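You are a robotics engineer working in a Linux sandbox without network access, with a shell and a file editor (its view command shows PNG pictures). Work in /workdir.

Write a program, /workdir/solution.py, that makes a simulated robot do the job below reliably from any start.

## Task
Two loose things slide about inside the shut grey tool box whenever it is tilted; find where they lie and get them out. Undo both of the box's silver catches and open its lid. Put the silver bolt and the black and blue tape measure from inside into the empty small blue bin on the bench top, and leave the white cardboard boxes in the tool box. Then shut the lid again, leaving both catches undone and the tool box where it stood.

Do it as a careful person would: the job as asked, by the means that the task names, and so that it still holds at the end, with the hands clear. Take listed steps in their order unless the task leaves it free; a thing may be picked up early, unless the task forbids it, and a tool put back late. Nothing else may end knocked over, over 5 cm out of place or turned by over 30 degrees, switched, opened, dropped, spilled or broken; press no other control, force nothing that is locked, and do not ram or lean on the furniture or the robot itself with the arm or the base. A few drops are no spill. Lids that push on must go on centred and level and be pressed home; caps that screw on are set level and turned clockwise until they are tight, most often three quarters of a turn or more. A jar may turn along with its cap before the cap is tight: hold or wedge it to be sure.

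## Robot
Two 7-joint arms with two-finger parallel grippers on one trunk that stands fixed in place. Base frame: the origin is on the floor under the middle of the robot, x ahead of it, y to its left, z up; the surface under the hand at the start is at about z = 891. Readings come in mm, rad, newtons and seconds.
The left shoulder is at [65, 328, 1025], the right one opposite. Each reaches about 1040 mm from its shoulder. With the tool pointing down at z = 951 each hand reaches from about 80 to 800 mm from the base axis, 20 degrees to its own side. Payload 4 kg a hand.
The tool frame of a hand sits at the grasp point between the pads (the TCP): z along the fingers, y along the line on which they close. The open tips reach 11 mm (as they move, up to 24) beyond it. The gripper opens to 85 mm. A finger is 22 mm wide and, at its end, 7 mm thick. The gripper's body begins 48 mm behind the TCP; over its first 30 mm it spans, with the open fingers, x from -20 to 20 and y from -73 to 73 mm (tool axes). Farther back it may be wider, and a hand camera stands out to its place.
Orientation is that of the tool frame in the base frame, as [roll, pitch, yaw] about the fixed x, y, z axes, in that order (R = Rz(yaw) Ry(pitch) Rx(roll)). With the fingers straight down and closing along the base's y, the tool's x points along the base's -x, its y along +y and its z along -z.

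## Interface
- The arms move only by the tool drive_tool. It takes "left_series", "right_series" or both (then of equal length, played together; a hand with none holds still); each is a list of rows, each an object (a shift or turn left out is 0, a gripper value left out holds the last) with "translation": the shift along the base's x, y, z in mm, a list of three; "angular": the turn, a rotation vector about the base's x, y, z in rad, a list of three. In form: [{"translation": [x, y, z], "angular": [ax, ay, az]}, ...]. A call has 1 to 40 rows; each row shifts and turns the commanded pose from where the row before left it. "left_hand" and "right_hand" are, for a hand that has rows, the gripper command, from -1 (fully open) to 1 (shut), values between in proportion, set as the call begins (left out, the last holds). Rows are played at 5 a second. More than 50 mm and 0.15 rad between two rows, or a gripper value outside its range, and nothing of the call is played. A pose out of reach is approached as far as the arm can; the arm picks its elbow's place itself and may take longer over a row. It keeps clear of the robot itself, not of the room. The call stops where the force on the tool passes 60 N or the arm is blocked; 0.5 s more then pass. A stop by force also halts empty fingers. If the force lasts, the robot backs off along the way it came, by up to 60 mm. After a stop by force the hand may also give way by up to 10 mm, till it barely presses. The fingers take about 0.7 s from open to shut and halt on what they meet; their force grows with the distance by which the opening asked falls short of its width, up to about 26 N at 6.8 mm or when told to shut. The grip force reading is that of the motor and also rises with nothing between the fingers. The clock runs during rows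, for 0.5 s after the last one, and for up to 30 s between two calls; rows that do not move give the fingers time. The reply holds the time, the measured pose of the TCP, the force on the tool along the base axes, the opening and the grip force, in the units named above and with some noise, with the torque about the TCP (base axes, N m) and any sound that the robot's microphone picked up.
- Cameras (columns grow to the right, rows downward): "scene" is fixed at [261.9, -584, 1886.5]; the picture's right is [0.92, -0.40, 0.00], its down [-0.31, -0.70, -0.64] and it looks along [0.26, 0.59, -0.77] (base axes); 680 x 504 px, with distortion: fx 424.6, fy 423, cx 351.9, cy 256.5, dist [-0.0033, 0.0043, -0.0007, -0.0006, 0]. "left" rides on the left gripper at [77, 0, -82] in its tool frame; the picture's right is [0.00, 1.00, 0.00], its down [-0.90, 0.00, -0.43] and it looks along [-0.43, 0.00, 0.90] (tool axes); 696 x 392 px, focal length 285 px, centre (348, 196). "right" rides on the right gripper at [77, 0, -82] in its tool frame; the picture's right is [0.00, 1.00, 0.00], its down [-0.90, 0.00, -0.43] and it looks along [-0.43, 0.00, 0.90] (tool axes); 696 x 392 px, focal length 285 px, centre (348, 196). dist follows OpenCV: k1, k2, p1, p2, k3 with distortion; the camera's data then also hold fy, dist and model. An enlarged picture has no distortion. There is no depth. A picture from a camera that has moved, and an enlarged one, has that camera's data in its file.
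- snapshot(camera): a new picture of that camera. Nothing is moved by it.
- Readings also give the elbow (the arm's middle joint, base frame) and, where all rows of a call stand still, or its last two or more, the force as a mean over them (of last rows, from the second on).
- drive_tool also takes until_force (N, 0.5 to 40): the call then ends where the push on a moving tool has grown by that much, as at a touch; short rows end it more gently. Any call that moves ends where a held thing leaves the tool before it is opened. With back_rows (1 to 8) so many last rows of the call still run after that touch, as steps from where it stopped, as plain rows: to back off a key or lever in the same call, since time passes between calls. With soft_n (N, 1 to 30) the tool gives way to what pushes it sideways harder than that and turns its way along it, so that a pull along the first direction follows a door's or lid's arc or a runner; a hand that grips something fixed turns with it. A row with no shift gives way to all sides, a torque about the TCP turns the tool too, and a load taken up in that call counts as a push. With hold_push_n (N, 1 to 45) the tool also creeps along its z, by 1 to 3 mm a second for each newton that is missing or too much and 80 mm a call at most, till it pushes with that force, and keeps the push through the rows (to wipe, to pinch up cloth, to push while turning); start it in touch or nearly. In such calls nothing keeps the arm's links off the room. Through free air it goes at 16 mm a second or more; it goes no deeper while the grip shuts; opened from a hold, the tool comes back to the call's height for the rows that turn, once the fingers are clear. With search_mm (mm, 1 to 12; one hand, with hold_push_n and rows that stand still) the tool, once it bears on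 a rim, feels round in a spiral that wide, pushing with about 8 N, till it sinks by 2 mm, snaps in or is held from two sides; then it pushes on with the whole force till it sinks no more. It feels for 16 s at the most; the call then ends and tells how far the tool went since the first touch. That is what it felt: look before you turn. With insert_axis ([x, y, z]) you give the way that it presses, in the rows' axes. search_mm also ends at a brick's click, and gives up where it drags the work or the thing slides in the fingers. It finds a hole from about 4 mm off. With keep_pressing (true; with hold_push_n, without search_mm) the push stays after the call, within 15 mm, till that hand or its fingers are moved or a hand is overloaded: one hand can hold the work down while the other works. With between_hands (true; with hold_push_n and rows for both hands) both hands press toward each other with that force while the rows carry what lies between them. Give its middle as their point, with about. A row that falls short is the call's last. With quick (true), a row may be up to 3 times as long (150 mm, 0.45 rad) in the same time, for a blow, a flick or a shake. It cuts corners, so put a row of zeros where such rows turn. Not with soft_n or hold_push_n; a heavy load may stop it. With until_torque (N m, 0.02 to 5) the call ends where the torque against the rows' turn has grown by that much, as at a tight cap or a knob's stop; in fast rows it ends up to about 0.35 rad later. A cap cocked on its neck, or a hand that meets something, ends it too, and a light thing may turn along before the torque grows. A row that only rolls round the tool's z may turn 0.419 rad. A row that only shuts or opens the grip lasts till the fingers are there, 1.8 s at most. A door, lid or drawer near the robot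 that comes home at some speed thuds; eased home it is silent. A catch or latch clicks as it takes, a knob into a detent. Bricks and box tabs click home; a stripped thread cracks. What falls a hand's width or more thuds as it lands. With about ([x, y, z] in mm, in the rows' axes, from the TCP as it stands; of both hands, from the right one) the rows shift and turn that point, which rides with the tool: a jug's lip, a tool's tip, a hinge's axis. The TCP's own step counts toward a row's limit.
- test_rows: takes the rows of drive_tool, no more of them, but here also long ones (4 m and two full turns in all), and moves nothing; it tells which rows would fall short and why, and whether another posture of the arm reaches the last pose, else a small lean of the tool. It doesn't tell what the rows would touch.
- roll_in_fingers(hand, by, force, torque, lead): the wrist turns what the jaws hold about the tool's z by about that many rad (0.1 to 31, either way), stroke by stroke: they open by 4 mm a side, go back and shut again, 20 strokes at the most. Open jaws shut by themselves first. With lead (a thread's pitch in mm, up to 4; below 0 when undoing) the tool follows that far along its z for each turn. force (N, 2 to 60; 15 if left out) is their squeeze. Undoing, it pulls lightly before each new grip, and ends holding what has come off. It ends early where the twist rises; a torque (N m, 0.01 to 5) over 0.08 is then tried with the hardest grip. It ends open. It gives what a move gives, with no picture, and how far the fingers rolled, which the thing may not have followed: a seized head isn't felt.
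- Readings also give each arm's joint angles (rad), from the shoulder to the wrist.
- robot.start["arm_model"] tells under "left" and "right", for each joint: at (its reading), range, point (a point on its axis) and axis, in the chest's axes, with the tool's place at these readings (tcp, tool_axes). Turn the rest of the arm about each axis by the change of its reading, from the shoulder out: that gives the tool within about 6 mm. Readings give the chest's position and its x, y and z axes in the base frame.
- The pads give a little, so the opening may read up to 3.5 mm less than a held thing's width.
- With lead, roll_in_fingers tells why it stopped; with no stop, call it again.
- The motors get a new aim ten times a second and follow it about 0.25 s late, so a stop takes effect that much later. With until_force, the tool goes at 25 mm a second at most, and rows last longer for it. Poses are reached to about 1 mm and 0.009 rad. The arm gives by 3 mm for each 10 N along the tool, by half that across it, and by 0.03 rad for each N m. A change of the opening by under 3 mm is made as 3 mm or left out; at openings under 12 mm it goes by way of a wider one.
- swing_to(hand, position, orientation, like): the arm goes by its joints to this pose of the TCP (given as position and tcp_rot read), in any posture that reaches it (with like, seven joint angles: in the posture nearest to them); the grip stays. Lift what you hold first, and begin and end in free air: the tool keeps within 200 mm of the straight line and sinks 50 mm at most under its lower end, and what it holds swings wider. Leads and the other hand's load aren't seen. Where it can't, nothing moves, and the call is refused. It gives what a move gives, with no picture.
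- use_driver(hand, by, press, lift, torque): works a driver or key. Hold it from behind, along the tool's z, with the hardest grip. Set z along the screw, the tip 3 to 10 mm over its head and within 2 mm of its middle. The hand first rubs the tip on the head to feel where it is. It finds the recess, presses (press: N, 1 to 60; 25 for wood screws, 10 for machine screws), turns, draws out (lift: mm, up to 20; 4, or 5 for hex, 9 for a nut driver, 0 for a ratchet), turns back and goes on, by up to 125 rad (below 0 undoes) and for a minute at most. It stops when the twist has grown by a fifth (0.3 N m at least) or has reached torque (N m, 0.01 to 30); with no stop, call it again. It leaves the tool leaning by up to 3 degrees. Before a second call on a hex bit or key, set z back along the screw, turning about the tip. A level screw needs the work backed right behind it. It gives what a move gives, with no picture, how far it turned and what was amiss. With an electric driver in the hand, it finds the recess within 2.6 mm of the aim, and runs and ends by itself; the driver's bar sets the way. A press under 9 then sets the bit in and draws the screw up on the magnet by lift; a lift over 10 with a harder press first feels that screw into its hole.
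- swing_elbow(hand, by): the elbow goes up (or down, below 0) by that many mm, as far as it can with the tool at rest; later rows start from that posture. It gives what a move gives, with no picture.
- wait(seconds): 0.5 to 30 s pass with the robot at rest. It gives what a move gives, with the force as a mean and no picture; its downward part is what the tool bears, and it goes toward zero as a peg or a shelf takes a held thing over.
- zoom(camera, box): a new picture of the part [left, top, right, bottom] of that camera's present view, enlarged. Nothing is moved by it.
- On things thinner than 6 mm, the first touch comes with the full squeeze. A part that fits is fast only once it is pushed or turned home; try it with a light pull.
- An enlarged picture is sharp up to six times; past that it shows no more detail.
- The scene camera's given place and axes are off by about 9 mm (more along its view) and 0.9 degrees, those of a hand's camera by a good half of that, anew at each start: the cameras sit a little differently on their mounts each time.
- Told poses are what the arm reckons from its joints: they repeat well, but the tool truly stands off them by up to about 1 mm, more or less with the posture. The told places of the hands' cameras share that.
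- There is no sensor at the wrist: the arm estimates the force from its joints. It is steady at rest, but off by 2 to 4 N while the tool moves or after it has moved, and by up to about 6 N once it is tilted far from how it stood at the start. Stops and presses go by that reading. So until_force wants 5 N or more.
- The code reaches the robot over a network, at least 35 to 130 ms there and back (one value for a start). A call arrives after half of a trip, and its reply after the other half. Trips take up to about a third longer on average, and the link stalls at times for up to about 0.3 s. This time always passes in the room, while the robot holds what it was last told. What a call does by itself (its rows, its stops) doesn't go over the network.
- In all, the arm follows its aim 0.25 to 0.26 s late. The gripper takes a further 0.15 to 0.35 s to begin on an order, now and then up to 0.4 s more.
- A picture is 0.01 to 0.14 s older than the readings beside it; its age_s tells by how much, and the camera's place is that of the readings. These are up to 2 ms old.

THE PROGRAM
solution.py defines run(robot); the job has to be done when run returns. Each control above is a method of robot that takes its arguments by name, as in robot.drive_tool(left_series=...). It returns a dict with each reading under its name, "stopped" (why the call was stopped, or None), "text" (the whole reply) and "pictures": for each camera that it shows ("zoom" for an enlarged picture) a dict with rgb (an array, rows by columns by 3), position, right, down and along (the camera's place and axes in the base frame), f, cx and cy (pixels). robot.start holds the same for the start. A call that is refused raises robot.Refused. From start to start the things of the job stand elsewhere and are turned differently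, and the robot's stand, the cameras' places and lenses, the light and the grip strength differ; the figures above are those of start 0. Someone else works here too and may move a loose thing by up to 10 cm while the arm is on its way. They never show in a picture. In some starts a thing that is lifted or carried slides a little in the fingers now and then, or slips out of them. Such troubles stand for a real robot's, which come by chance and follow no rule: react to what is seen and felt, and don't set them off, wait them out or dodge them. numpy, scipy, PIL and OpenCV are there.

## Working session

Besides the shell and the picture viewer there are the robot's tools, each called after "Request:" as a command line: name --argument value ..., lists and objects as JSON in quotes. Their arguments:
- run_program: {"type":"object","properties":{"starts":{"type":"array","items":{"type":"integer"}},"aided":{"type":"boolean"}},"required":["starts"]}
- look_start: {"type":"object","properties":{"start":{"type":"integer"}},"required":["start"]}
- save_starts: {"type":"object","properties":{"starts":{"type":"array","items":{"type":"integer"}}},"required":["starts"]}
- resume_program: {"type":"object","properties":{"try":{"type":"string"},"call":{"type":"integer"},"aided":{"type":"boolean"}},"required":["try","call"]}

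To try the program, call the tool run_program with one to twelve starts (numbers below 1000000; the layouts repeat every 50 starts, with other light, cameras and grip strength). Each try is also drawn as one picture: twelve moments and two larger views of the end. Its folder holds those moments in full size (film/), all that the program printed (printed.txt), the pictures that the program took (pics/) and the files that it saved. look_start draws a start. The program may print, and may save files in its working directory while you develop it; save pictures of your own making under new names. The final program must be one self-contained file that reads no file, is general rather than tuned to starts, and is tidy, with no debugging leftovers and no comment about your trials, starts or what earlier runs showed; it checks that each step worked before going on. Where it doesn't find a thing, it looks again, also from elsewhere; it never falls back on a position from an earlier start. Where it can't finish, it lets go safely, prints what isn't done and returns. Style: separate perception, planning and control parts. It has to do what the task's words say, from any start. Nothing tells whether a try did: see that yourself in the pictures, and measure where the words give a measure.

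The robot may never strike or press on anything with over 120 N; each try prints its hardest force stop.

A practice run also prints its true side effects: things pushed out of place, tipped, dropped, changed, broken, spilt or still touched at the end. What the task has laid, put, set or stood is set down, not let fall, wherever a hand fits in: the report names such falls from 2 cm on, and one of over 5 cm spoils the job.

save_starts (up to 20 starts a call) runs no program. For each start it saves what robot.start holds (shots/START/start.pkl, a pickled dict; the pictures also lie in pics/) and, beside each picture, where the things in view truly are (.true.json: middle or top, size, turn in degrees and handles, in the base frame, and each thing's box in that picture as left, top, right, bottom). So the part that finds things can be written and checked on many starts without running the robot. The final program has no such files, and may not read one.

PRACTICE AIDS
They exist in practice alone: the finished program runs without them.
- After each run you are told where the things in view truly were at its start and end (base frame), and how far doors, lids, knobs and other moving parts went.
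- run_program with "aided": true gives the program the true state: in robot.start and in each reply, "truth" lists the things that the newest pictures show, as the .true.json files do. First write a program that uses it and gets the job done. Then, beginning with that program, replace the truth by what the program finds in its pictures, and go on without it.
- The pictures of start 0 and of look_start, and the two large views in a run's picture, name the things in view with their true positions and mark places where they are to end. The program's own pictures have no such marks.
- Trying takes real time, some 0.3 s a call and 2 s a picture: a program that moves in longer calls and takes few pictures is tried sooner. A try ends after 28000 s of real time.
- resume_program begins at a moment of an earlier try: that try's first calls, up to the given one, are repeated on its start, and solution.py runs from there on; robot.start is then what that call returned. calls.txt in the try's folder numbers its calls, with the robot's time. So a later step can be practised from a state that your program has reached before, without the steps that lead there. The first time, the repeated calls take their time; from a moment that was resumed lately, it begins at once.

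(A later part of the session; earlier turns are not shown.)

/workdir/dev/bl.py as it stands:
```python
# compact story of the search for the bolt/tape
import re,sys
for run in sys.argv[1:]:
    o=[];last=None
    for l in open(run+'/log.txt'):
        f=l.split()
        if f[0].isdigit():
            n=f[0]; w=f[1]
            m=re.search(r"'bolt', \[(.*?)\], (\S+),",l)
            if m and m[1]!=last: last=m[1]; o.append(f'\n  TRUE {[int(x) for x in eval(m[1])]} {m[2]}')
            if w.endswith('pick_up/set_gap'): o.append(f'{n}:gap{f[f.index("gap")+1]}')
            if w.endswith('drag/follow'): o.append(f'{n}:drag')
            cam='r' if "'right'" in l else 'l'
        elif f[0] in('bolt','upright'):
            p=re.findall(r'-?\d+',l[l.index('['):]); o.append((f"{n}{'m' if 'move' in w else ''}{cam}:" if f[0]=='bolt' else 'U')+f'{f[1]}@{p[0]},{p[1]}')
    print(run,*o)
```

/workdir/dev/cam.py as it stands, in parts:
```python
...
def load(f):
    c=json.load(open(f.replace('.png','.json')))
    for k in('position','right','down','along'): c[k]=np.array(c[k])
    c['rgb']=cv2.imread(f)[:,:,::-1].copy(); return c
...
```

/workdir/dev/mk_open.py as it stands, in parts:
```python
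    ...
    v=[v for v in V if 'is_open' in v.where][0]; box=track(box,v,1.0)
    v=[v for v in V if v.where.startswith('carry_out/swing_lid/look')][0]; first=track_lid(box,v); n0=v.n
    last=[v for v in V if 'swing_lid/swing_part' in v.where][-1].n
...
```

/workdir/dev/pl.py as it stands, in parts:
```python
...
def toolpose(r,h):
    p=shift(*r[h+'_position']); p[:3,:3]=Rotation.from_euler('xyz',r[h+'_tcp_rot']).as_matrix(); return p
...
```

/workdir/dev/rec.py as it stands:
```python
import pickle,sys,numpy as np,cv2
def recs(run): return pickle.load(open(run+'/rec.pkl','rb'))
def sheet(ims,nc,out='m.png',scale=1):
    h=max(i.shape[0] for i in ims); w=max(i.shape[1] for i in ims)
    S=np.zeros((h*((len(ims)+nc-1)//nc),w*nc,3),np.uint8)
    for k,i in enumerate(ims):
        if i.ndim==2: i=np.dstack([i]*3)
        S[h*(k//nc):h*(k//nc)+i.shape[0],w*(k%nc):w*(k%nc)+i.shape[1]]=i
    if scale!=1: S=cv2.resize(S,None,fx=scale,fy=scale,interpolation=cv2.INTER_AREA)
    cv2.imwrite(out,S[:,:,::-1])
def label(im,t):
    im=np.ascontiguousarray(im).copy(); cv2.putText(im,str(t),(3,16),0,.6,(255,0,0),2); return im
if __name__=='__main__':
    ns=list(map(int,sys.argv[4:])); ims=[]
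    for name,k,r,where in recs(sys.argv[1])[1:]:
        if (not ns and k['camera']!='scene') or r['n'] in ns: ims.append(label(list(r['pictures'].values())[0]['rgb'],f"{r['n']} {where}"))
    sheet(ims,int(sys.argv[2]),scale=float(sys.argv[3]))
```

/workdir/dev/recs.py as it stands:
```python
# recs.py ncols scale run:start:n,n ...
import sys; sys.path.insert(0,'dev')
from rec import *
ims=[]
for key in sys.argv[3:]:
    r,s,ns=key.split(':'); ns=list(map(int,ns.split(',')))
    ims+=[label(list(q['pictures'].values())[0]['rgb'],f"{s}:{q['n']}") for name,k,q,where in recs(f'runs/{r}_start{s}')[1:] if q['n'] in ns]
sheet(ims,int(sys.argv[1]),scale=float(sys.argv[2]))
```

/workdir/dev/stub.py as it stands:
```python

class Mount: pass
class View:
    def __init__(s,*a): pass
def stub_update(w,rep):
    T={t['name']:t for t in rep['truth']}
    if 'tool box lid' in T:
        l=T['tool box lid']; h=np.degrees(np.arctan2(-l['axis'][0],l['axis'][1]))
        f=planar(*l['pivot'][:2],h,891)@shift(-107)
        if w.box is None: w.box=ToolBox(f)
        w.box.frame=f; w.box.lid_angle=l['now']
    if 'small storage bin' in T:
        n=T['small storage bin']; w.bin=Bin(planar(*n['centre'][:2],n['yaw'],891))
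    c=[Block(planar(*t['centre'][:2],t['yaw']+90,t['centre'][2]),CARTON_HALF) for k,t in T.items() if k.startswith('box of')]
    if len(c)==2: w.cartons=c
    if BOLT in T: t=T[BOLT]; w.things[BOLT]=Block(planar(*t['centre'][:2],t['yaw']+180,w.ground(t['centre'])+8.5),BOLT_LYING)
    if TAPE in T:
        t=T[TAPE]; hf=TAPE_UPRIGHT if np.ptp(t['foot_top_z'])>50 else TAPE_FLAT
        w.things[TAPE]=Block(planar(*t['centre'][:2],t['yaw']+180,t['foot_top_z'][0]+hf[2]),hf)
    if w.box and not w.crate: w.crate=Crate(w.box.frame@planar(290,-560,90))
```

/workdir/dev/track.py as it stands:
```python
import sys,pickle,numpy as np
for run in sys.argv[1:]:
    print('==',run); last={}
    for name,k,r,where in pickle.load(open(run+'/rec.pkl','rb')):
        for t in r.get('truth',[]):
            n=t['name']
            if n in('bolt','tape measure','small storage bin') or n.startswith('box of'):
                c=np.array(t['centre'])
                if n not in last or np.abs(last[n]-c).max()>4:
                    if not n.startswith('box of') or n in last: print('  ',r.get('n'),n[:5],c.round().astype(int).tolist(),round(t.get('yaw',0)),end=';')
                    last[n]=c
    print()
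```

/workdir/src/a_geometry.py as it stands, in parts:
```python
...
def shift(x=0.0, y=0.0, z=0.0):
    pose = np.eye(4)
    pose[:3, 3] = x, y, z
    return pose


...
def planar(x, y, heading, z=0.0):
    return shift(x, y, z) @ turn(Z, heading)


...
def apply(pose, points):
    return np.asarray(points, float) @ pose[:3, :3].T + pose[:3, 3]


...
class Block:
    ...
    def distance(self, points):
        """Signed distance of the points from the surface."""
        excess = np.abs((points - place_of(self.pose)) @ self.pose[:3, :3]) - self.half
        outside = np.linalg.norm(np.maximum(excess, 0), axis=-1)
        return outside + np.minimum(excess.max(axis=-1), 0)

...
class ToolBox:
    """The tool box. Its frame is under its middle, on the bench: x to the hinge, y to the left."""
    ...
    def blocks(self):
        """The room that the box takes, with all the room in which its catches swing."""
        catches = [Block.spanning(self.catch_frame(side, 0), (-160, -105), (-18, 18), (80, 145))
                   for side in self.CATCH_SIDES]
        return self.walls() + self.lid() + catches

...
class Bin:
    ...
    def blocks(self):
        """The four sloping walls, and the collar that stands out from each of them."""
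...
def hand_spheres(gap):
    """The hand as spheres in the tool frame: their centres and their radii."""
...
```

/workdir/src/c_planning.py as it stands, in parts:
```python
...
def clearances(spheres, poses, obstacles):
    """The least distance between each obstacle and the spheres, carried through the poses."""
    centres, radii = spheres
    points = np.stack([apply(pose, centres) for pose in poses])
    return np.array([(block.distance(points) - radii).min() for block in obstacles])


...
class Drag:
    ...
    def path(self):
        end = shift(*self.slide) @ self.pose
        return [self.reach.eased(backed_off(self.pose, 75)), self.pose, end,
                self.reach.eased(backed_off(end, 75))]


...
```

```bash
cd /workdir; python3 dev/track.py runs/033_start661 runs/033_start646 | cut -c1-600; for s in 640 644 646 649 668 675; do python3 dev/bl.py runs/033_start$s | cut -c1-250; grep INJECT runs/033_start$s/log.txt; done
```

```text
== runs/033_start661
   None small [406, -334, 966] -22;   59 bolt [600, 200, 904] -90;   59 tape  [600, 292, 928] -90;   96 bolt [492, 99, 900] 84;   117 bolt [413, -391, 1089] -45;   123 bolt [413, -386, 904] -52;
== runs/033_start646
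   None small [424, -249, 966] 172;   60 bolt [600, 100, 904] -90;   60 tape  [599, 192, 928] -90;   98 bolt [490, 96, 900] -85;   137 bolt [490, 54, 900] -85;   176 bolt [475, 66, 898] -121;   285 bolt [475, 72, 896] -122;   308 bolt [416, -282, 1079] 103;   313 bolt [415, -282, 900] 103;
runs/033_start640 
  TRUE [600, 100, 904] -90.0 64l:0.94@601,100 69ml:1.21@598,101 70:gap42.0 74ml:0.88@600,97 76:gap9.7 
  TRUE [491, 98, 900] -85.0 98l:0.89@490,97 102l:0.94@491,89 109mr:1.06@495,96 114:drag 115:drag 116:drag 
  TRUE [488, 63, 900] -80.0 123r:0.93@491,70 127r:0.82@490,69 131mr:0.93@490,70 136:drag 137:drag 138:drag 
  TRUE [488, 57, 900] -79.0 145r:0.75@489,63 152ml:0.81@483,62 157:drag 158:drag 159:drag 166l:0.85@484,62 173mr:0.69@486,64 178:drag 179:drag 180:drag 
  TRUE [485, 34, 900] -73.0 187r:0.7@484,48 191r:0.73@483,54 195mr:0.66@482,55 200:drag 201:drag 202:drag 
  TRUE [487, 17, 900] -80.0 209r:0.64@601,70 213r:0.46@694,68 217r:0.65@601,70 221r:0.54@512,-15 225r:0.42@512,-14 229r:0.52@492,8 233r:0.43@595,190 237r:0.56@491,15 241r:0.42@297,151 245r:0.6@610,79 U0.41@601,73 249r:0.44@693,-2 U0.15@652,-25 253r:0
  TRUE [488, 18, 900] -80.0 339r:0.34@517,-16 U0.42@487,16 345r:0.65@601,70 349r:0.57@603,72 U0.29@579,170 353r:0.41@607,81 U0.17@510,-36 357r:0.53@493,4 U0.27@305,39 361r:0.48@491,16 U0.17@301,-27 365r:0.47@601,71 U0.29@587,215 369r:0.4@486,45 U0.19
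INJECT bolt 0 0 [496.  98. 891.]
runs/033_start644 
  TRUE [600, 150, 904] -90.0 64l:0.98@601,152 68ml:1.25@601,153 69:gap42.2 73ml:0.8@601,149 75:gap9.6 
  TRUE [490, 219, 900] -87.0 99r:1.38@491,216 103r:1.16@492,213 107mr:1.03@491,222 112:drag 113:drag 114:drag 121r:1.18@492,216 125mr:1.13@490,218 130:drag 131:drag 132:drag 140r:0.99@490,220 145mr:1.13@491,219 150:drag 151:drag 152:drag 
  TRUE [485, 169, 900] -74.0 159r:1.03@489,162 163r:1.05@486,170 168mr:0.89@485,170 173:drag 174:drag 175:drag
INJECT bolt 1 0 [496. 220. 891.]
runs/033_start646 
  TRUE [600, 100, 904] -90.0 64l:0.94@601,103 69ml:1.26@601,103 70:gap42.4 74ml:1.08@601,101 76:gap9.7 
  TRUE [490, 96, 900] -85.0 98l:1.01@491,88 102l:0.82@491,87 109mr:1.21@492,88 114:drag 115:drag 116:drag 123r:1.11@492,89 127mr:1.16@489,95 132:drag 133:drag 134:drag 
  TRUE [490, 54, 900] -85.0 141r:0.69@489,69 145r:0.92@490,54 149mr:0.6@602,76 153mr:0.57@601,69 161r:0.92@491,56 166mr:0.7@489,63 171:drag 172:drag 173:drag 
  TRUE [475, 66, 898] -121.0 180r:1.09@478,66 184r:1.15@477,65 188mr:0.9@478,66 193:drag 194:drag 195:drag 
  TRUE [476, 69, 897] -120.0 202r:1.04@479,68 206mr:0.97@477,70 211:drag 212:drag 213:drag 221r:1.06@478,72 225mr:0.99@478,70 230:drag 231:drag 232:drag 239r:0.97@478,69 246ml:0.95@480,71 252:drag 253:drag 254:drag 261l:0.99@478,69 268mr:1.15@478,71 
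  TRUE [475, 72, 896] -122.0 289l:1.04@477,72 296mr:1.12@477,72 297:gap78.8 301mr:1.11@475,72 303:gap10.1 
  TRUE [416, -282, 1079] 103.0 
  TRUE [415, -282, 900] 103.0 317r:1.22@414,-281
INJECT bolt 0 0 [496. 101. 891.]
runs/033_start649 
  TRUE [600, 200, 904] -90.0 63l:0.88@602,203 67ml:1.25@601,202 68:gap42.0 72ml:1.0@601,201 74:gap9.7 
  TRUE [491, 99, 900] 83.0 98r:1.25@491,93 102r:0.89@490,94 109ml:0.85@492,100 114:drag 115:drag 116:drag 
  TRUE [487, 140, 900] 72.0 123l:0.51@486,138 127l:1.01@486,138 131l:0.84@482,127 135ml:0.95@485,135 140:drag 141:drag 142:drag 
  TRUE [487, 142, 900] 74.0 149l:0.92@486,137 156mr:0.98@490,157 161:drag 162:drag 163:drag 170r:0.82@491,158 174mr:0.73@490,155 181r:0.83@489,150 185mr:0.68@490,154
INJECT bolt 2 0 [497. 100. 891.]
runs/033_start668 
  TRUE [600, 150, 904] -90.0 64l:0.93@601,153 68ml:1.22@600,152 69:gap42.3 73ml:1.04@600,151 75:gap9.7 
  TRUE [415, -82, 900] 25.0 100r:1.24@422,-80 104r:1.22@421,-80 109mr:1.23@421,-81 114:drag 115:drag 116:drag 
  TRUE [416, -84, 900] 20.0 123r:1.13@421,-84 127mr:1.16@419,-85 132:drag 133:drag 134:drag 
  TRUE [418, -88, 900] 10.0 141r:0.96@420,-89 145mr:1.21@419,-90 152r:1.2@421,-89 156mr:1.15@422,-88
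INJECT bolt 4 0 [405. -97. 891.]
runs/033_start675 
  TRUE [600, 150, 904] -90.0 64l:0.81@602,152 68ml:1.3@601,153 69:gap42.0 73ml:0.76@601,148 75:gap9.6 
  TRUE [490, 47, 900] -85.0 99r:1.2@492,44 103r:0.91@491,43 107mr:1.21@491,45 112:drag 113:drag 114:drag 121r:1.2@493,42 125mr:1.01@491,43 130:drag 131:drag 132:drag 140r:0.77@492,45 144mr:1.18@491,46 149:drag 150:drag 151:drag 
  TRUE [491, 48, 900] -85.0 159r:0.89@492,44 164mr:1.22@491,45 171ml:1.17@493,41 176:drag 177:drag 178:drag 
  TRUE [442, 22, 900] -85.0 185l:1.3@442,21 189l:1.18@442,25 193ml:1.15@443,23 194:gap42.4 198ml:1.31@443,22 200:gap10.0 
  TRUE [424, -289, 1078] -121.0 
  TRUE [423, -291, 904] -120.0 214l:1.32@425,-289
INJECT bolt 2 0 [497.  49. 891.]
```

```bash
cd /workdir && f(){ sed -E 's/carry_out\///; s/ q \[[^]]*\]//; s/the force on the tool changed by as much as was asked.*/FORCE/' | cut -c1-170; }; sed -n '/INJECT/,$p' runs/033_start661/log.txt | grep -E "^[0-9]+ " | grep -v picture | f | head -24; for s in 644 675 668; do echo $s; grep -E "drag/follow" runs/033_start$s/log.txt | f; done
```

```text
90 is_in_bin/find/inspect_bin/look_at/look_from/travel/follow l t 187.3 [394.5, -257.0, 1225.7] F [0.2, 0.5, -0.3] gap 0.0 18.2 
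91 is_in_bin/find/inspect_bin/look_at/look_from/travel/correct_drift l t 189.3 [394.4, -257.0, 1225.9] F [0.4, 0.4, -0.4] gap 0.0 18.3 ['left hand out of reach, approache
94 is_in_bin/find/look_for/look_from/travel/follow l t 193.7 [420.0, 153.0, 1128.7] F [0.7, 1.4, -0.1] gap 0.0 18.1 
95 is_in_bin/find/look_for/look_from/travel/follow l t 196.3 [419.8, 152.9, 1080.5] F [-0.4, 1.2, 0.3] gap 0.0 18.4 
98 is_in_bin/find/look_for/look_from/travel/follow l t 199.0 [479.4, 122.0, 1127.5] F [0.5, 1.2, 0.4] gap 0.0 19.0 
99 is_in_bin/find/look_for/look_from/travel/follow l t 201.3 [479.2, 122.6, 1087.6] F [1.7, 0.9, 1.1] gap 0.0 18.2 
102 move/look_for/look_from/travel/follow l t 219.4 [469.7, 97.6, 1128.1] F [0.7, 0.7, -0.1] gap 0.0 18.8 
103 move/look_for/look_from/travel/follow l t 221.7 [469.5, 97.3, 1087.5] F [0.6, -0.1, 0.6] gap 0.0 18.3 
105 move/pick_up/set_gap l t 230.9 [469.4, 97.3, 1087.7] F [0.7, 0.0, 0.5] gap 78.5 0.1 
107 move/pick_up/travel/follow l t 238.0 [430.8, 49.8, 1126.7] F [2.8, 2.5, -1.5] gap 78.5 0.1 
108 move/pick_up/travel/follow l t 245.2 [428.5, 47.4, 963.8] F [4.0, 1.6, 1.1] gap 78.5 0.2 
110 move/pick_up/follow l t 249.3 [477.4, 78.2, 915.8] F [1.6, 3.7, -0.3] gap 78.5 0.0 
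111 move/pick_up/set_gap l t 250.8 [475.3, 75.5, 919.9] F [0.2, -0.4, 6.0] gap 7.6 22.8 
112 move/pick_up/follow l t 252.2 [427.7, 47.3, 963.8] F [2.4, 3.4, -1.0] gap 7.2 22.8 
114 move/set_down/hover/travel/follow l t 259.9 [397.3, -360.4, 1125.5] F [-0.5, 1.2, 0.6] gap 6.8 22.8 
115 move/set_down/hover/travel/correct_drift l t 262.3 [396.6, -360.7, 1125.4] F [0.1, 2.4, 0.4] gap 6.8 22.6 ['left hand out of reach, approached as far as the arm can: 
116 move/set_down/hover/travel/follow l t 263.8 [396.9, -361.0, 1106.8] F [-0.1, 1.9, 0.2] gap 6.8 22.4 
118 move/set_down/follow l t 271.8 [397.7, -360.7, 935.5] F [1.1, 0.8, -0.8] gap 6.8 22.6 
119 move/set_down/release/set_gap l t 273.0 [397.6, -360.7, 935.6] F [1.1, 0.8, -0.5] gap 25.9 0.0 
121 is_in_bin/find/inspect_bin/look_at/look_from/travel/follow l t 276.6 [398.2, -258.4, 1226.2] F [-0.3, 1.9, 0.8] gap 25.9 0.0 
122 is_in_bin/find/inspect_bin/look_at/look_from/travel/correct_drift l t 278.4 [398.1, -258.5, 1226.2] F [0.7, 1.0, 1.0] gap 25.9 0.0 ['left hand out of reach, approache
125 is_in_bin/find/look_for/look_from/travel/follow l t 280.5 [399.6, -303.8, 1131.1] F [-1.1, 2.1, -1.4] gap 25.9 0.0 
126 is_in_bin/find/look_for/look_from/travel/follow l t 283.3 [400.1, -303.4, 1079.5] F [0.0, 1.1, -0.1] gap 25.9 0.2 
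129 is_in_bin/find/look_for/look_from/travel/follow l t 285.7 [437.2, -296.8, 1130.5] F [0.1, -0.1, -0.1] gap 25.9 0.1 
644
112 move/drag/follow r t 260.1 [472.7, 171.7, 913.9] F [-1.8, 0.3, -0.9] gap 0.0 31.8 
113 move/drag/follow r t 262.9 [447.2, 215.2, 914.3] F [-0.2, -0.6, -2.3] gap 0.0 32.1 
114 move/drag/follow r t 264.2 [399.0, 213.4, 971.6] F [0.5, 0.1, -3.6] gap 0.0 32.3 
130 move/drag/follow r t 326.8 [471.7, 175.4, 916.6] F [-2.3, -0.7, -0.6] gap 0.0 31.9 
131 move/drag/follow r t 329.6 [446.7, 219.6, 916.8] F [-0.1, -0.3, -2.4] gap 0.0 32.3 
132 move/drag/follow r t 331.0 [398.3, 227.3, 973.5] F [0.5, -1.2, -3.0] gap 0.0 32.1 
150 move/drag/follow r t 402.1 [472.6, 267.7, 912.4] F [-1.5, -0.6, -0.1] gap 0.0 32.4 
151 move/drag/follow r t 406.5 [441.2, 183.7, 912.8] F [-0.3, 1.3, -1.2] gap 0.0 31.8 
152 move/drag/follow r t 407.9 [393.0, 181.7, 970.6] F [-0.3, 0.6, -1.9] gap 0.0 32.1 
173 move/drag/follow r t 476.4 [471.9, 135.9, 917.3] F [-2.4, -0.7, 0.1] gap 0.0 32.4 ["stopped in row 4 (right hand): FORCE
174 move/drag/follow r t 479.2 [439.0, 174.9, 916.5] F [-0.2, -1.1, -2.2] gap 0.0 31.6 
175 move/drag/follow r t 480.6 [388.8, 188.2, 971.0] F [-0.4, -0.1, -3.1] gap 0.0 31.7 
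675
112 move/drag/follow r t 266.7 [474.1, -7.0, 914.5] F [2.5, -1.5, -0.8] gap 0.0 20.3 
113 move/drag/follow r t 269.5 [448.6, 36.6, 914.8] F [3.9, -2.2, -0.3] gap 0.0 20.1 
114 move/drag/follow r t 270.9 [396.7, 30.3, 968.9] F [2.4, -1.2, -0.5] gap 0.0 21.0 
130 move/drag/follow r t 340.9 [472.0, -2.4, 916.6] F [1.3, 0.7, 1.8] gap 0.0 20.1 
131 move/drag/follow r t 342.5 [464.9, 10.5, 916.7] F [2.0, -1.8, 0.8] gap 0.0 20.2 ["stopped in row 1 (right hand): FORCE
132 move/drag/follow r t 343.9 [417.0, 7.0, 973.6] F [3.3, 0.0, 0.2] gap 0.0 20.6 
149 move/drag/follow r t 425.2 [477.5, 63.3, 927.5] F [1.9, -2.4, 1.6] gap 0.0 20.1 ["stopped in row 4 (right hand): FORCE
150 move/drag/follow r t 429.2 [402.6, 20.8, 913.8] F [9.4, 0.5, 10.2] gap 0.0 20.7 
151 move/drag/follow r t 430.6 [345.9, -0.4, 956.2] F [3.6, -1.0, -0.6] gap 0.0 20.7 
176 move/drag/follow l t 553.8 [477.5, 62.5, 926.8] F [-0.1, -2.1, -0.1] gap 0.0 27.5 ["stopped in row 4 (left hand): FORCE
177 move/drag/follow l t 556.7 [434.9, 36.0, 926.2] F [0.6, -1.7, 7.7] gap 0.0 27.2 
178 move/drag/follow l t 558.1 [380.0, 19.5, 971.4] F [0.2, -1.2, -0.7] gap 0.0 27.1 
668
114 move/drag/follow r t 291.1 [426.6, -67.1, 926.2] F [-0.1, 0.7, 2.3] gap 0.0 22.9 
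115 move/drag/follow r t 295.1 [412.6, 19.3, 916.9] F [2.4, -5.7, 8.3] gap 0.0 23.6 
116 move/drag/follow r t 296.6 [379.9, 61.3, 969.2] F [0.0, 0.0, 0.0] gap 0.0 23.6 
132 move/drag/follow r t 367.4 [419.4, -73.4, 926.0] F [0.3, 2.7, 2.8] gap 0.0 23.5 
133 move/drag/follow r t 371.4 [404.3, 13.0, 915.8] F [1.9, -4.7, 8.2] gap 0.0 23.6 
134 move/drag/follow r t 372.8 [383.7, 68.2, 960.8] F [0.5, 0.7, -0.6] gap 0.0 23.3 
```

```bash
cd /workdir && cat > /tmp/q.py <<'E'
import sys; sys.path.insert(0,'dev')
from rec import *
last={}
for name,k,r,where in recs('runs/033_start661'):
    for t in r.get('truth',[]):
        if 'catch' in t['name'] or 'lid' in t['name'] or t['name']=='tool box' or 'tape' in t['name']:
            m=t.get('middle')
            if t['name'] in last and abs(m[1]-last[t['name']][0][1])>2: print(last[t['name']][1],'->',r.get('n'),t['name'],last[t['name']][0],m,where[-60:])
            last[t['name']]=m,r.get('n')
E
python3 /tmp/q.py; f(){ sed -E 's/carry_out\///; s/the force on the tool changed by as much as was asked.*/FORCE/' | cut -c1-200; }; grep -E "^(7[6-9]|8[0-9]) " runs/033_start661/log.txt | f
```

```text
77 move/travel/follow l t 144.1 [396.5, 99.5, 1132.2] F [0.5, 1.5, -0.5] gap 9.7 22.6 q [0.44, 0.46, -0.6, 1.13, 0.45, 1.91, -2.51] 
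78 move/travel/follow l t 146.6 [396.6, 99.9, 1088.1] F [1.5, 1.3, -1.2] gap 9.7 22.6 q [0.42, 0.46, -0.59, 1.26, 0.44, 1.78, -2.54] 
79 move/follow l t 154.4 [397.0, 99.7, 921.1] F [1.1, 1.5, 0.8] gap 9.7 23.0 q [0.43, 0.61, -0.56, 1.61, 0.52, 1.34, -2.72] ["stopped in row 8 (left hand): FORCE
80 move/release/set_gap l t 155.5 [397.0, 99.7, 921.1] F [1.0, 1.5, 0.1] gap 25.6 0.0 q [0.43, 0.61, -0.56, 1.61, 0.52, 1.34, -2.72] 
81 move/follow l t 157.5 [395.5, 100.1, 1087.3] F [-0.2, 1.8, -0.9] gap 25.6 0.1 q [0.43, 0.46, -0.58, 1.27, 0.44, 1.77, -2.55] 
82 move/set_gap l t 158.6 [395.5, 100.1, 1087.2] F [-0.2, 1.9, -0.9] gap 0.0 18.6 q [0.43, 0.46, -0.58, 1.27, 0.44, 1.77, -2.55] 
84 move/travel/follow l t 165.8 [351.1, 103.0, 1125.1] F [1.7, 2.3, 0.6] gap 0.0 18.6 q [0.15, -0.21, -0.82, 1.95, 0.51, 0.98, 0.38] 
85 move/travel/follow l t 173.5 [351.1, 102.6, 953.1] F [1.4, 1.3, 0.6] gap 0.0 18.6 q [0.36, 0.25, -0.95, 2.34, 1.26, 0.93, -0.67] 
86 move/follow l t 175.8 [350.3, 102.5, 914.8] F [1.8, 1.9, 0.7] gap 0.0 18.7 q [0.47, 0.39, -0.89, 2.41, 1.43, 0.98, -0.91] 
87 move/follow l t 181.2 [467.2, 103.5, 914.9] F [1.0, 1.5, 0.1] gap 0.0 18.5 q [0.24, 0.47, -0.76, 2.23, 1.59, 0.82, -0.65] 
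88 move/follow l t 182.5 [415.8, 102.6, 976.6] F [1.3, 1.8, 0.7] gap 0.0 18.5 q [0.21, 0.24, -0.88, 2.22, 1.25, 0.82, -0.41] Traceback (most recent call last):
  File "/tmp/q.py", line 8, in <module>
    if t['name'] in last and abs(m[1]-last[t['name']][0][1])>2: print(last[t['name']][1],'->',r.get('n'),t['name'],last[t['name']][0],m,where[-60:])
                                 ~^^^
TypeError: 'NoneType' object is not subscriptable
```

```bash
cd /workdir && sed -i "s/m=t.get('middle')/m=t.get('middle_mm') or t.get('middle') or print(t)/" /tmp/q.py; python3 /tmp/q.py 2>&1 | head -8 | cut -c1-300; cat dev/track.py; cat dev/shim.py
```

```text
{'name': 'left tool box catch', 'centre': [484.0, 360.0, 1009.0], 'handles': [[482.0, 360.0, 1033.0]], 'moves': 'turns', 'axis': [0.0, -1.0, 0.0], 'pivot': [494.0, 360.0, 985.0], 'now': 0.0, 'shut_open': [0.0, 80.0]}
{'name': 'right tool box catch', 'centre': [484.0, 140.0, 1009.0], 'handles': [[482.0, 140.0, 1033.0]], 'moves': 'turns', 'axis': [0.0, -1.0, 0.0], 'pivot': [494.0, 140.0, 985.0], 'now': 0.0, 'shut_open': [0.0, 80.0]}
{'name': 'tool box lid', 'centre': [598.0, 250.0, 1057.0], 'handles': [[487.0, 250.0, 1023.0]], 'moves': 'turns', 'axis': [0.0, 1.0, 0.0], 'pivot': [707.0, 250.0, 1015.0], 'now': -0.0, 'shut_open': [0.0, 105.0]}
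{'name': 'left tool box catch', 'centre': [484.0, 360.0, 1009.0], 'handles': [[482.0, 360.0, 1033.0]], 'moves': 'turns', 'axis': [0.0, -1.0, 0.0], 'pivot': [494.0, 360.0, 985.0], 'now': 0.0, 'shut_open': [0.0, 80.0]}
Traceback (most recent call last):
  File "/tmp/q.py", line 8, in <module>
    if t['name'] in last and abs(m[1]-last[t['name']][0][1])>2: print(last[t['name']][1],'->',r.get('n'),t['name'],last[t['name']][0],m,where[-60:])
                                 ~^^^
import sys,pickle,numpy as np
for run in sys.argv[1:]:
    print('==',run); last={}
    for name,k,r,where in pickle.load(open(run+'/rec.pkl','rb')):
        for t in r.get('truth',[]):
            n=t['name']
            if n in('bolt','tape measure','small storage bin') or n.startswith('box of'):
                c=np.array(t['centre'])
                if n not in last or np.abs(last[n]-c).max()>4:
                    if not n.startswith('box of') or n in last: print('  ',r.get('n'),n[:5],c.round().astype(int).tolist(),round(t.get('yaw',0)),end=';')
                    last[n]=c
    print()


# ---------------- development shim: logs calls and keeps pictures ----------------
import pickle as _pk, sys as _sys, time as _time
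_LOG = [None]
def note(*a):
    if _LOG[0] is None: _LOG[0] = open('log.txt', 'w')
    print(*a, file=_LOG[0], flush=True)
class _Spy:
    def __init__(s, r):
        s.r = r; s.start = r.start; s.Refused = r.Refused; s.last = dict(r.start); s.n = 0; s.rec = []
        s.rec.append(('start', {}, r.start, ''))
    def __getattr__(s, name):
        def call(**k):
            f = _sys._getframe(1); st = []
            while f and f.f_code.co_name != 'run':
                if not f.f_code.co_name.startswith(('_', '<')): st.append(f.f_code.co_name)
                f = f.f_back
            where = '/'.join(st[::-1]); s.n += 1
            try: rep = getattr(s.r, name)(**k)
            except s.r.Refused as e:
                note(s.n, where, name, 'REFUSED', e); raise
            s.last.update({a: b for a, b in rep.items() if a not in ('pictures', 'truth')})
            h = k.get('hand') or ('left' if 'left_series' in k else 'right' if 'right_series' in k else None)
            if name in ('snapshot', 'zoom'):
                s.rec.append((name, k, {**s.last, **rep, 'n': s.n}, where))
                note(s.n, where, k, [(t['name'][:9], t['centre'], t.get('yaw'), t.get('tilt')) for t in rep.get('truth', []) if t['name'] in ('bolt', 'tape measure', 'small storage bin')] or '')
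            elif name == 'test_rows':
                if 'every row' not in rep['text']: note(s.n, where, rep['text'][:250])
            elif h:
                extra = [l for l in rep['text'].split('\n') if not l.startswith(('left_', 'right_', 'chest', 'clock')) and 'joints allow' not in l]
                note(s.n, where, h[0], 't', rep['clock'], rep[h + '_position'], 'F', rep[h + '_ft_force'], 'gap', rep[h + '_finger_gap'], rep[h + '_finger_force'], 'q', [round(q, 2) for q in rep[h + '_joint angles']], extra or '')
            return rep
        return call
_run = run
def run(robot):
    spy = _Spy(robot)
    try: _run(spy)
    finally: _pk.dump(spy.rec, open('rec.pkl', 'wb'))
```

```bash
cd /workdir && sed -i "s/m=t.get('middle_mm').*/m=t['centre']/" /tmp/q.py; python3 /tmp/q.py 2>&1 | head -8 | cut -c1-300; sed -i "s/if t\['name'\] in last and abs(m\[1\]-last\[t\['name'\]\]\[0\]\[1\])>2/if t['name'] in last and r.get('n',0)>90/" /tmp/q.py;  python3 /tmp/q.py | cut -c1-200; f(){ sed -E 's/carry_out\///; s/the force on the tool changed by as much as was asked.*/FORCE/' | cut -c1-330; }; grep -E "^(9[0-1]|11[2-9]|12[0-9]|13[0-9]) " runs/033_start661/log.txt | f
```

```text
109 -> 117 left tool box catch [469.0, 360.0, 979.0] [481.0, 388.0, 979.0] carry_out/move/set_down/look/picture
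109 -> 117 right tool box catch [469.0, 140.0, 979.0] [474.0, 169.0, 979.0] carry_out/move/set_down/look/picture
109 -> 117 tool box lid [776.0, 250.0, 1110.0] [784.0, 269.0, 1110.0] carry_out/move/set_down/look/picture
72 -> 92 left tool box catch [469.0, 360.0, 979.0] [469.0, 360.0, 979.0] ut/is_in_bin/find/inspect_bin/look_at/look_from/look/picture
72 -> 92 right tool box catch [469.0, 140.0, 979.0] [469.0, 140.0, 979.0] ut/is_in_bin/find/inspect_bin/look_at/look_from/look/picture
72 -> 92 tool box lid [776.0, 250.0, 1110.0] [776.0, 250.0, 1110.0] ut/is_in_bin/find/inspect_bin/look_at/look_from/look/picture
92 -> 96 left tool box catch [469.0, 360.0, 979.0] [469.0, 360.0, 979.0] carry_out/is_in_bin/find/look_for/look_from/look/picture
92 -> 96 right tool box catch [469.0, 140.0, 979.0] [469.0, 140.0, 979.0] carry_out/is_in_bin/find/look_for/look_from/look/picture
92 -> 96 tool box lid [776.0, 250.0, 1110.0] [776.0, 250.0, 1110.0] carry_out/is_in_bin/find/look_for/look_from/look/picture
72 -> 96 tape measure [600.0, 292.0, 928.0] [600.0, 292.0, 928.0] carry_out/is_in_bin/find/look_for/look_from/look/picture
72 -> 96 tool box [604.0, 250.0, 954.0] [604.0, 250.0, 954.0] carry_out/is_in_bin/find/look_for/look_from/look/picture
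96 -> 100 left tool box catch [469.0, 360.0, 979.0] [469.0, 360.0, 979.0] carry_out/is_in_bin/find/look_for/look_from/look/picture
96 -> 100 right tool box catch [469.0, 140.0, 979.0] [469.0, 140.0, 979.0] carry_out/is_in_bin/find/look_for/look_from/look/picture
96 -> 100 tool box lid [776.0, 250.0, 1110.0] [776.0, 250.0, 1110.0] carry_out/is_in_bin/find/look_for/look_from/look/picture
96 -> 100 tape measure [600.0, 292.0, 928.0] [600.0, 292.0, 928.0] carry_out/is_in_bin/find/look_for/look_from/look/picture
96 -> 100 tool box [604.0, 250.0, 954.0] [604.0, 250.0, 954.0] carry_out/is_in_bin/find/look_for/look_from/look/picture
100 -> 104 left tool box catch [469.0, 360.0, 979.0] [469.0, 360.0, 979.0] carry_out/move/look_for/look_from/look/picture
100 -> 104 right tool box catch [469.0, 140.0, 979.0] [469.0, 140.0, 979.0] carry_out/move/look_for/look_from/look/picture
100 -> 104 tool box lid [776.0, 250.0, 1110.0] [776.0, 250.0, 1110.0] carry_out/move/look_for/look_from/look/picture
100 -> 104 tape measure [600.0, 292.0, 928.0] [600.0, 292.0, 928.0] carry_out/move/look_for/look_from/look/picture
100 -> 104 tool box [604.0, 250.0, 954.0] [604.0, 250.0, 954.0] carry_out/move/look_for/look_from/look/picture
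104 -> 109 left tool box catch [469.0, 360.0, 979.0] [469.0, 360.0, 979.0] carry_out/move/pick_up/look/picture
104 -> 109 right tool box catch [469.0, 140.0, 979.0] [469.0, 140.0, 979.0] carry_out/move/pick_up/look/picture
104 -> 109 tool box lid [776.0, 250.0, 1110.0] [776.0, 250.0, 1110.0] carry_out/move/pick_up/look/picture
104 -> 109 tape measure [600.0, 292.0, 928.0] [600.0, 292.0, 928.0] carry_out/move/pick_up/look/picture
104 -> 109 tool box [604.0, 250.0, 954.0] [604.0, 250.0, 954.0] carry_out/move/pick_up/look/picture
109 -> 117 left tool box catch [469.0, 360.0, 979.0] [481.0, 388.0, 979.0] carry_out/move/set_down/look/picture
109 -> 117 right tool box catch [469.0, 140.0, 979.0] [474.0, 169.0, 979.0] carry_out/move/set_down/look/picture
109 -> 117 tool box lid [776.0, 250.0, 1110.0] [784.0, 269.0, 1110.0] carry_out/move/set_down/look/picture
117 -> 123 left tool box catch [481.0, 388.0, 979.0] [481.0, 388.0, 979.0] ut/is_in_bin/find/inspect_bin/look_at/look_from/look/picture
117 -> 123 right tool box catch [474.0, 169.0, 979.0] [474.0, 169.0, 979.0] ut/is_in_bin/find/inspect_bin/look_at/look_from/look/picture
117 -> 123 tool box lid [784.0, 269.0, 1110.0] [784.0, 269.0, 1110.0] ut/is_in_bin/find/inspect_bin/look_at/look_from/look/picture
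123 -> 127 left tool box catch [481.0, 388.0, 979.0] [481.0, 388.0, 979.0] carry_out/is_in_bin/find/look_for/look_from/look/picture
123 -> 127 right tool box catch [474.0, 169.0, 979.0] [474.0, 169.0, 979.0] carry_out/is_in_bin/find/look_for/look_from/look/picture
123 -> 127 tool box lid [784.0, 269.0, 1110.0] [784.0, 269.0, 1110.0] carry_out/is_in_bin/find/look_for/look_from/look/picture
127 -> 131 left tool box catch [481.0, 388.0, 979.0] [481.0, 388.0, 979.0] carry_out/is_in_bin/find/look_for/look_from/look/picture
127 -> 131 right tool box catch [474.0, 169.0, 979.0] [474.0, 169.0, 979.0] carry_out/is_in_bin/find/look_for/look_from/look/picture
127 -> 131 tool box lid [784.0, 269.0, 1110.0] [784.0, 269.0, 1110.0] carry_out/is_in_bin/find/look_for/look_from/look/picture
90 is_in_bin/find/inspect_bin/look_at/look_from/travel/follow l t 187.3 [394.5, -257.0, 1225.7] F [0.2, 0.5, -0.3] gap 0.0 18.2 q [0.69, 0.77, -0.98, 0.43, 0.45, 1.59, 0.75] 
91 is_in_bin/find/inspect_bin/look_at/look_from/travel/correct_drift l t 189.3 [394.4, -257.0, 1225.9] F [0.4, 0.4, -0.4] gap 0.0 18.3 q [0.79, 0.7, -0.41, 0.44, -0.04, 1.57, 0.87] ['left hand out of reach, approached as far as the arm can: row 1']
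112 move/pick_up/follow l t 252.2 [427.7, 47.3, 963.8] F [2.4, 3.4, -1.0] gap 7.2 22.8 q [0.97, 0.58, -0.31, 1.79, 1.06, 1.34, -2.16] 
114 move/set_down/hover/travel/follow l t 259.9 [397.3, -360.4, 1125.5] F [-0.5, 1.2, 0.6] gap 6.8 22.8 q [0.79, 1.0, -1.13, 0.4, 0.64, 1.4, 1.12] 
115 move/set_down/hover/travel/correct_drift l t 262.3 [396.6, -360.7, 1125.4] F [0.1, 2.4, 0.4] gap 6.8 22.6 q [0.79, 0.99, -1.09, 0.4, 0.6, 1.39, 1.12] ['left hand out of reach, approached as far as the arm can: row 1']
116 move/set_down/hover/travel/follow l t 263.8 [396.9, -361.0, 1106.8] F [-0.1, 1.9, 0.2] gap 6.8 22.4 q [0.78, 1.01, -1.09, 0.42, 0.6, 1.38, 1.12] 
117 move/set_down/look/picture {'camera': 'left'} [('bolt', [413.0, -391.0, 1089.0], -45.0, 24), ('small sto', [406.0, -334.0, 966.0], -22.0, 0)]
118 move/set_down/follow l t 271.8 [397.7, -360.7, 935.5] F [1.1, 0.8, -0.8] gap 6.8 22.6 q [0.76, 1.2, -1.02, 0.54, 0.58, 1.29, 1.18] 
119 move/set_down/release/set_gap l t 273.0 [397.6, -360.7, 935.6] F [1.1, 0.8, -0.5] gap 25.9 0.0 q [0.76, 1.19, -1.02, 0.54, 0.58, 1.29, 1.18] 
121 is_in_bin/find/inspect_bin/look_at/look_from/travel/follow l t 276.6 [398.2, -258.4, 1226.2] F [-0.3, 1.9, 0.8] gap 25.9 0.0 q [0.7, 0.78, -1.02, 0.41, 0.5, 1.6, 0.76] 
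122 is_in_bin/find/inspect_bin/look_at/look_from/travel/correct_drift l t 278.4 [398.1, -258.5, 1226.2] F [0.7, 1.0, 1.0] gap 25.9 0.0 q [0.77, 0.72, -0.56, 0.41, 0.09, 1.58, 0.85] ['left hand out of reach, approached as far as the arm can: row 1']
123 is_in_bin/find/inspect_bin/look_at/look_from/look/picture {'camera': 'left'} [('bolt', [413.0, -386.0, 904.0], -52.0, 0), ('small sto', [406.0, -334.0, 966.0], -22.0, 0)]
125 is_in_bin/find/look_for/look_from/travel/follow l t 280.5 [399.6, -303.8, 1131.1] F [-1.1, 2.1, -1.4] gap 25.9 0.0 q [0.89, 0.85, -0.47, 0.42, 0.19, 1.51, 0.85] 
126 is_in_bin/find/look_for/look_from/travel/follow l t 283.3 [400.1, -303.4, 1079.5] F [0.0, 1.1, -0.1] gap 25.9 0.2 q [0.9, 0.92, -0.46, 0.41, 0.19, 1.55, 0.86] 
127 is_in_bin/find/look_for/look_from/look/picture {'camera': 'left'} [('bolt', [413.0, -386.0, 904.0], -52.0, 0), ('small sto', [406.0, -334.0, 966.0], -22.0, 0)]
129 is_in_bin/find/look_for/look_from/travel/follow l t 285.7 [437.2, -296.8, 1130.5] F [0.1, -0.1, -0.1] gap 25.9 0.1 q [0.77, 0.88, -0.53, 0.41, 0.09, 1.47, 0.87] 
130 is_in_bin/find/look_for/look_from/travel/follow l t 288.9 [437.7, -297.0, 1070.1] F [0.1, 2.8, -0.2] gap 25.9 0.1 q [0.78, 0.94, -0.52, 0.45, 0.1, 1.47, 0.89] 
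131 is_in_bin/find/look_for/look_from/look/picture {'camera': 'left'} [('bolt', [413.0, -386.0, 904.0], -52.0, 0), ('small sto', [406.0, -334.0, 966.0], -22.0, 0)]
133 withdraw/travel/follow l t 295.6 [381.6, 329.2, 1355.3] F [0.7, 1.7, 0.5] gap 25.9 0.1 q [0.01, -0.21, 0.01, 1.15, -0.0, 1.67, 0.01] 
```

```bash
cd /workdir && cat > dev/boxmoves.py <<'E'
import sys,pickle,glob,numpy as np
for run in sorted(sum((glob.glob(f'runs/{p}*') for p in sys.argv[1:]),[])):
    try: R=pickle.load(open(run+'/rec.pkl','rb'))
    except Exception: continue
    last={}
    for rec in R:
        r=rec[2]
        for t in r.get('truth',[]):
            n=t['name']; c=np.array(t.get('pivot') if 'right tool box catch'==n else t['centre'] if n=='small storage bin' else [0,0,0])
            if n in last and np.abs(last[n][0]-c).max()>3: print(run[5:],n[:5],last[n][1],'->',r.get('n'),(c-last[n][0]).round()[:2],rec[3][-45:] if len(rec)>3 else '')
            last[n]=c,r.get('n')
E
python3 dev/boxmoves.py 02 03; ls runs/033_start661/film; sed -n 105,118p runs/033_start661/calls.txt | cut -c1-100
```

```text
021_start304 right 103 -> 115 [ 4. -2.] /is_in_bin/find/look_for/look_at/look/picture
022_start411 small 93 -> 98 [ 6. -2.] rry_out/move/inspect_bin/look_at/look/picture
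022_start415 small 111 -> 119 [ -54. -154.] carry_out/move/set_down/look/picture
028_start640 right 98 -> 106 [16. -4.] /is_in_bin/find/look_for/look_at/look/picture
028_start677 small 108 -> 112 [ 83. -47.] /is_in_bin/find/look_for/look_at/look/picture
029_start664 small 222 -> 226 [ 1. -5.] s_in_bin/find/look_for/look_from/look/picture
032_start661 small 104 -> 114 [-1. -4.] nd/inspect_bin/look_at/look_from/look/picture
032_start661 small 161 -> 172 [-2. -9.] nd/inspect_bin/look_at/look_from/look/picture
032_start675 small 107 -> 112 [ 4. -1.] nd/inspect_bin/look_at/look_from/look/picture
033_start661 right 109 -> 117 [ 4. 28.] carry_out/move/set_down/look/picture
033_start668 small 73 -> 96 [ -1. -10.] nd/inspect_bin/look_at/look_from/look/picture
00_0s.png
01_30s.png
02_50s.png
03_61s.png
04_81s.png
05_98s.png
06_125s.png
07_154s.png
08_187s.png
09_217s.png
10_260s.png
11_296s.png
105 230.9 s drive_tool
106 231.0 s test_rows
107 238.0 s drive_tool
108 245.2 s drive_tool
109 245.3 s snapshot
110 249.3 s drive_tool
111 250.8 s drive_tool
112 252.2 s drive_tool
113 252.5 s test_rows
114 259.9 s drive_tool
115 262.3 s swing_elbow
116 263.8 s drive_tool
117 263.8 s snapshot
118 271.8 s drive_tool
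```

View /workdir/runs/033_start661/film.png

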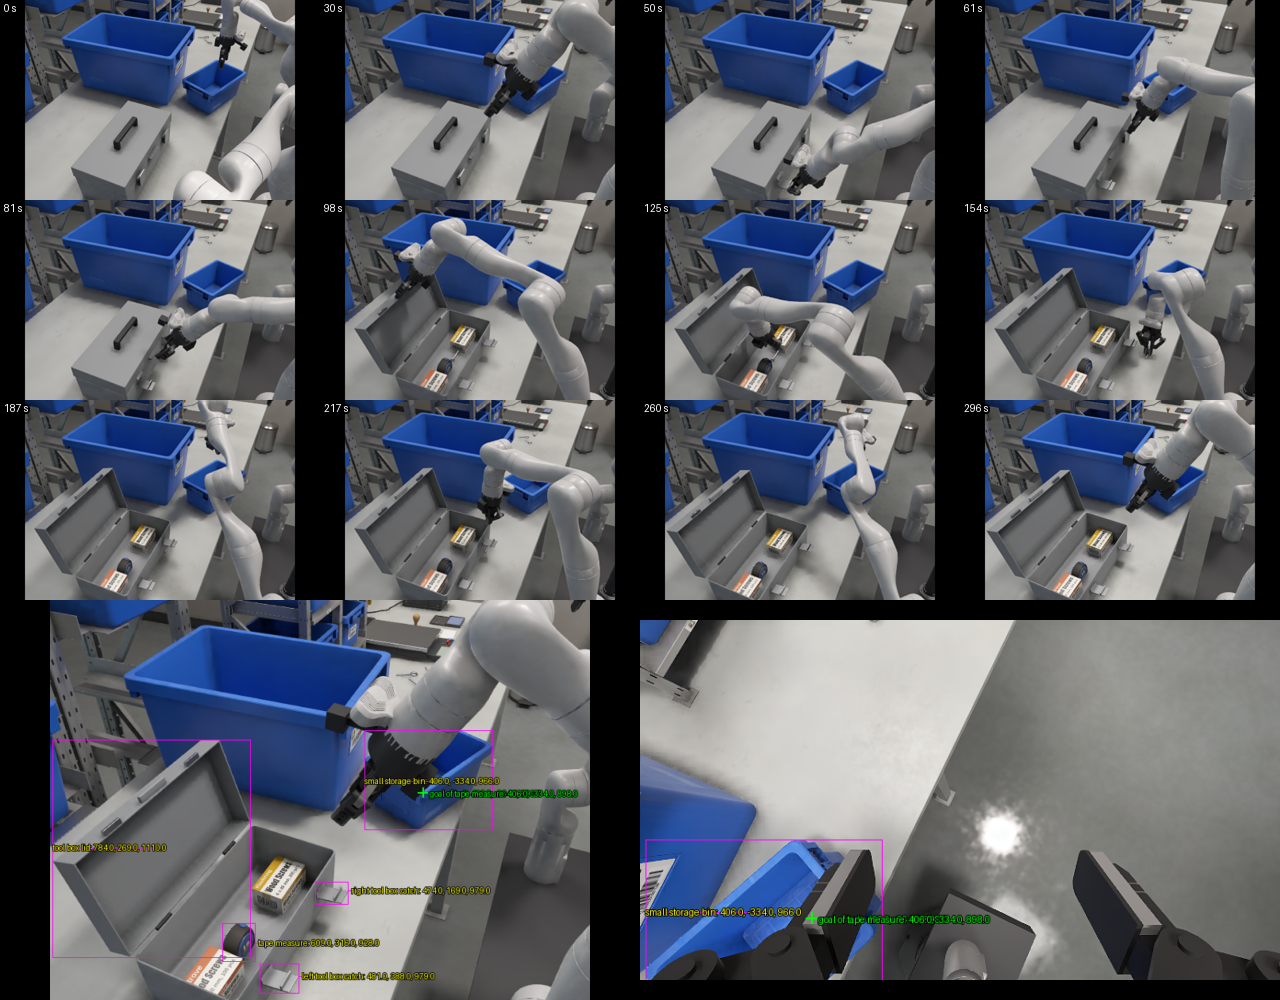

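```bash
cd /workdir && cat > /tmp/q.py <<'E'
exec(open('dev/pl.py').read())
r=[r for n,k,r,w in recs('runs/033_start661') if r.get('n')==109][0]
P=toolpose(r,'left'); print(P)
box=ToolBox(planar(600,250,0,891),105)
c,rad=hand_spheres(78.5)
for f in (0,.25,.5,.75,1):
    Q=shift(*(np.array([477.4,78.2,915.8])-P[:3,3])*f)@P
    d=box.blocks()[-1].distance(apply(Q,c))-rad; i=d.argmin()
    print(f,clearances((c,rad),[Q],box.blocks()).round(),c[i],apply(Q,c[i]))
E
python3 /tmp/q.py; python3 dev/recs.py 2 1.0 033:661:104,109;  f(){ sed -E 's/carry_out\///; s/ q \[[^]]*\]//; s/the force on the tool changed by as much as was asked.*/FORCE/' | cut -c1-200; }; grep -E "^(9[4-9]|10[0-5]) " runs/028_start640/log.txt | f
```

```text
[[  0.65   0.4    0.65 428.5 ]
 [  0.14  -0.9    0.41  47.4 ]
 [  0.75  -0.18  -0.64 963.8 ]
 [  0.     0.     0.     1.  ]]
0 [ 49.  49. 244. 359. 257. 395. 246.  32.] [  7.5  -42.75  10.02] [422.82  91.05 970.63]
0.25 [ 35.  35. 231. 349. 248. 381. 238.  23.] [  4.   -47.25   0.52] [424.8   98.38 962.84]
0.5 [ 21.  21. 218. 339. 239. 368. 230.  19.] [  4.   -47.25   0.52] [437.03 106.08 950.84]
0.75 [  9.   9. 205. 330. 232. 355. 221.  12.] [  8.5  -55.75 -34.98] [425.64 107.36 966.3 ]
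1 [  3.   2. 193. 321. 222. 342. 213.   8.] [  7.   -63.25 -36.48] [432.92 120.98 955.45]
94 move/pick_up/set_gap r t 195.4 [389.4, 156.8, 1080.9] F [2.3, 0.3, -0.3] gap 78.0 0.1 
96 move/pick_up/travel/follow r t 198.3 [409.9, 97.5, 1119.4] F [1.2, 2.1, 0.7] gap 78.4 0.0 
97 move/pick_up/travel/follow r t 205.2 [410.4, 97.0, 964.7] F [-0.4, 2.2, 3.3] gap 78.0 0.0 
98 move/pick_up/look/picture {'camera': 'right'} [('bolt', [476.0, 83.0, 900.0], 48.0, 0), ('small sto', [431.0, -249.0, 966.0], -176.0, 0), ('tape meas', [599.0, 191.0, 928.0], -90.0, 1)]
99 move/pick_up/follow r t 209.3 [465.9, 84.7, 917.3] F [-0.1, 2.9, 0.8] gap 78.0 0.0 
100 move/pick_up/set_gap r t 211.8 [457.0, 90.9, 920.7] F [-4.7, 0.5, 5.0] gap 22.0 20.2 ['stopped in row 1 (right hand): the held thing left the tool; the commanded pose is now the measured one']
101 move/pick_up/set_gap r t 213.8 [457.0, 91.4, 921.2] F [0.6, 1.9, 2.2] gap 78.0 0.0 
102 move/pick_up/follow r t 215.2 [414.1, 95.3, 963.8] F [0.6, 1.3, 0.8] gap 78.0 0.0 
104 is_in_bin/find/look_for/look_at/travel/follow r t 218.5 [372.5, 130.4, 1116.8] F [-0.7, 1.0, -0.5] gap 78.0 0.0 
105 is_in_bin/find/look_for/look_at/travel/follow r t 220.8 [372.7, 130.9, 1079.1] F [0.5, -0.8, -0.5] gap 78.0 0.1 
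```

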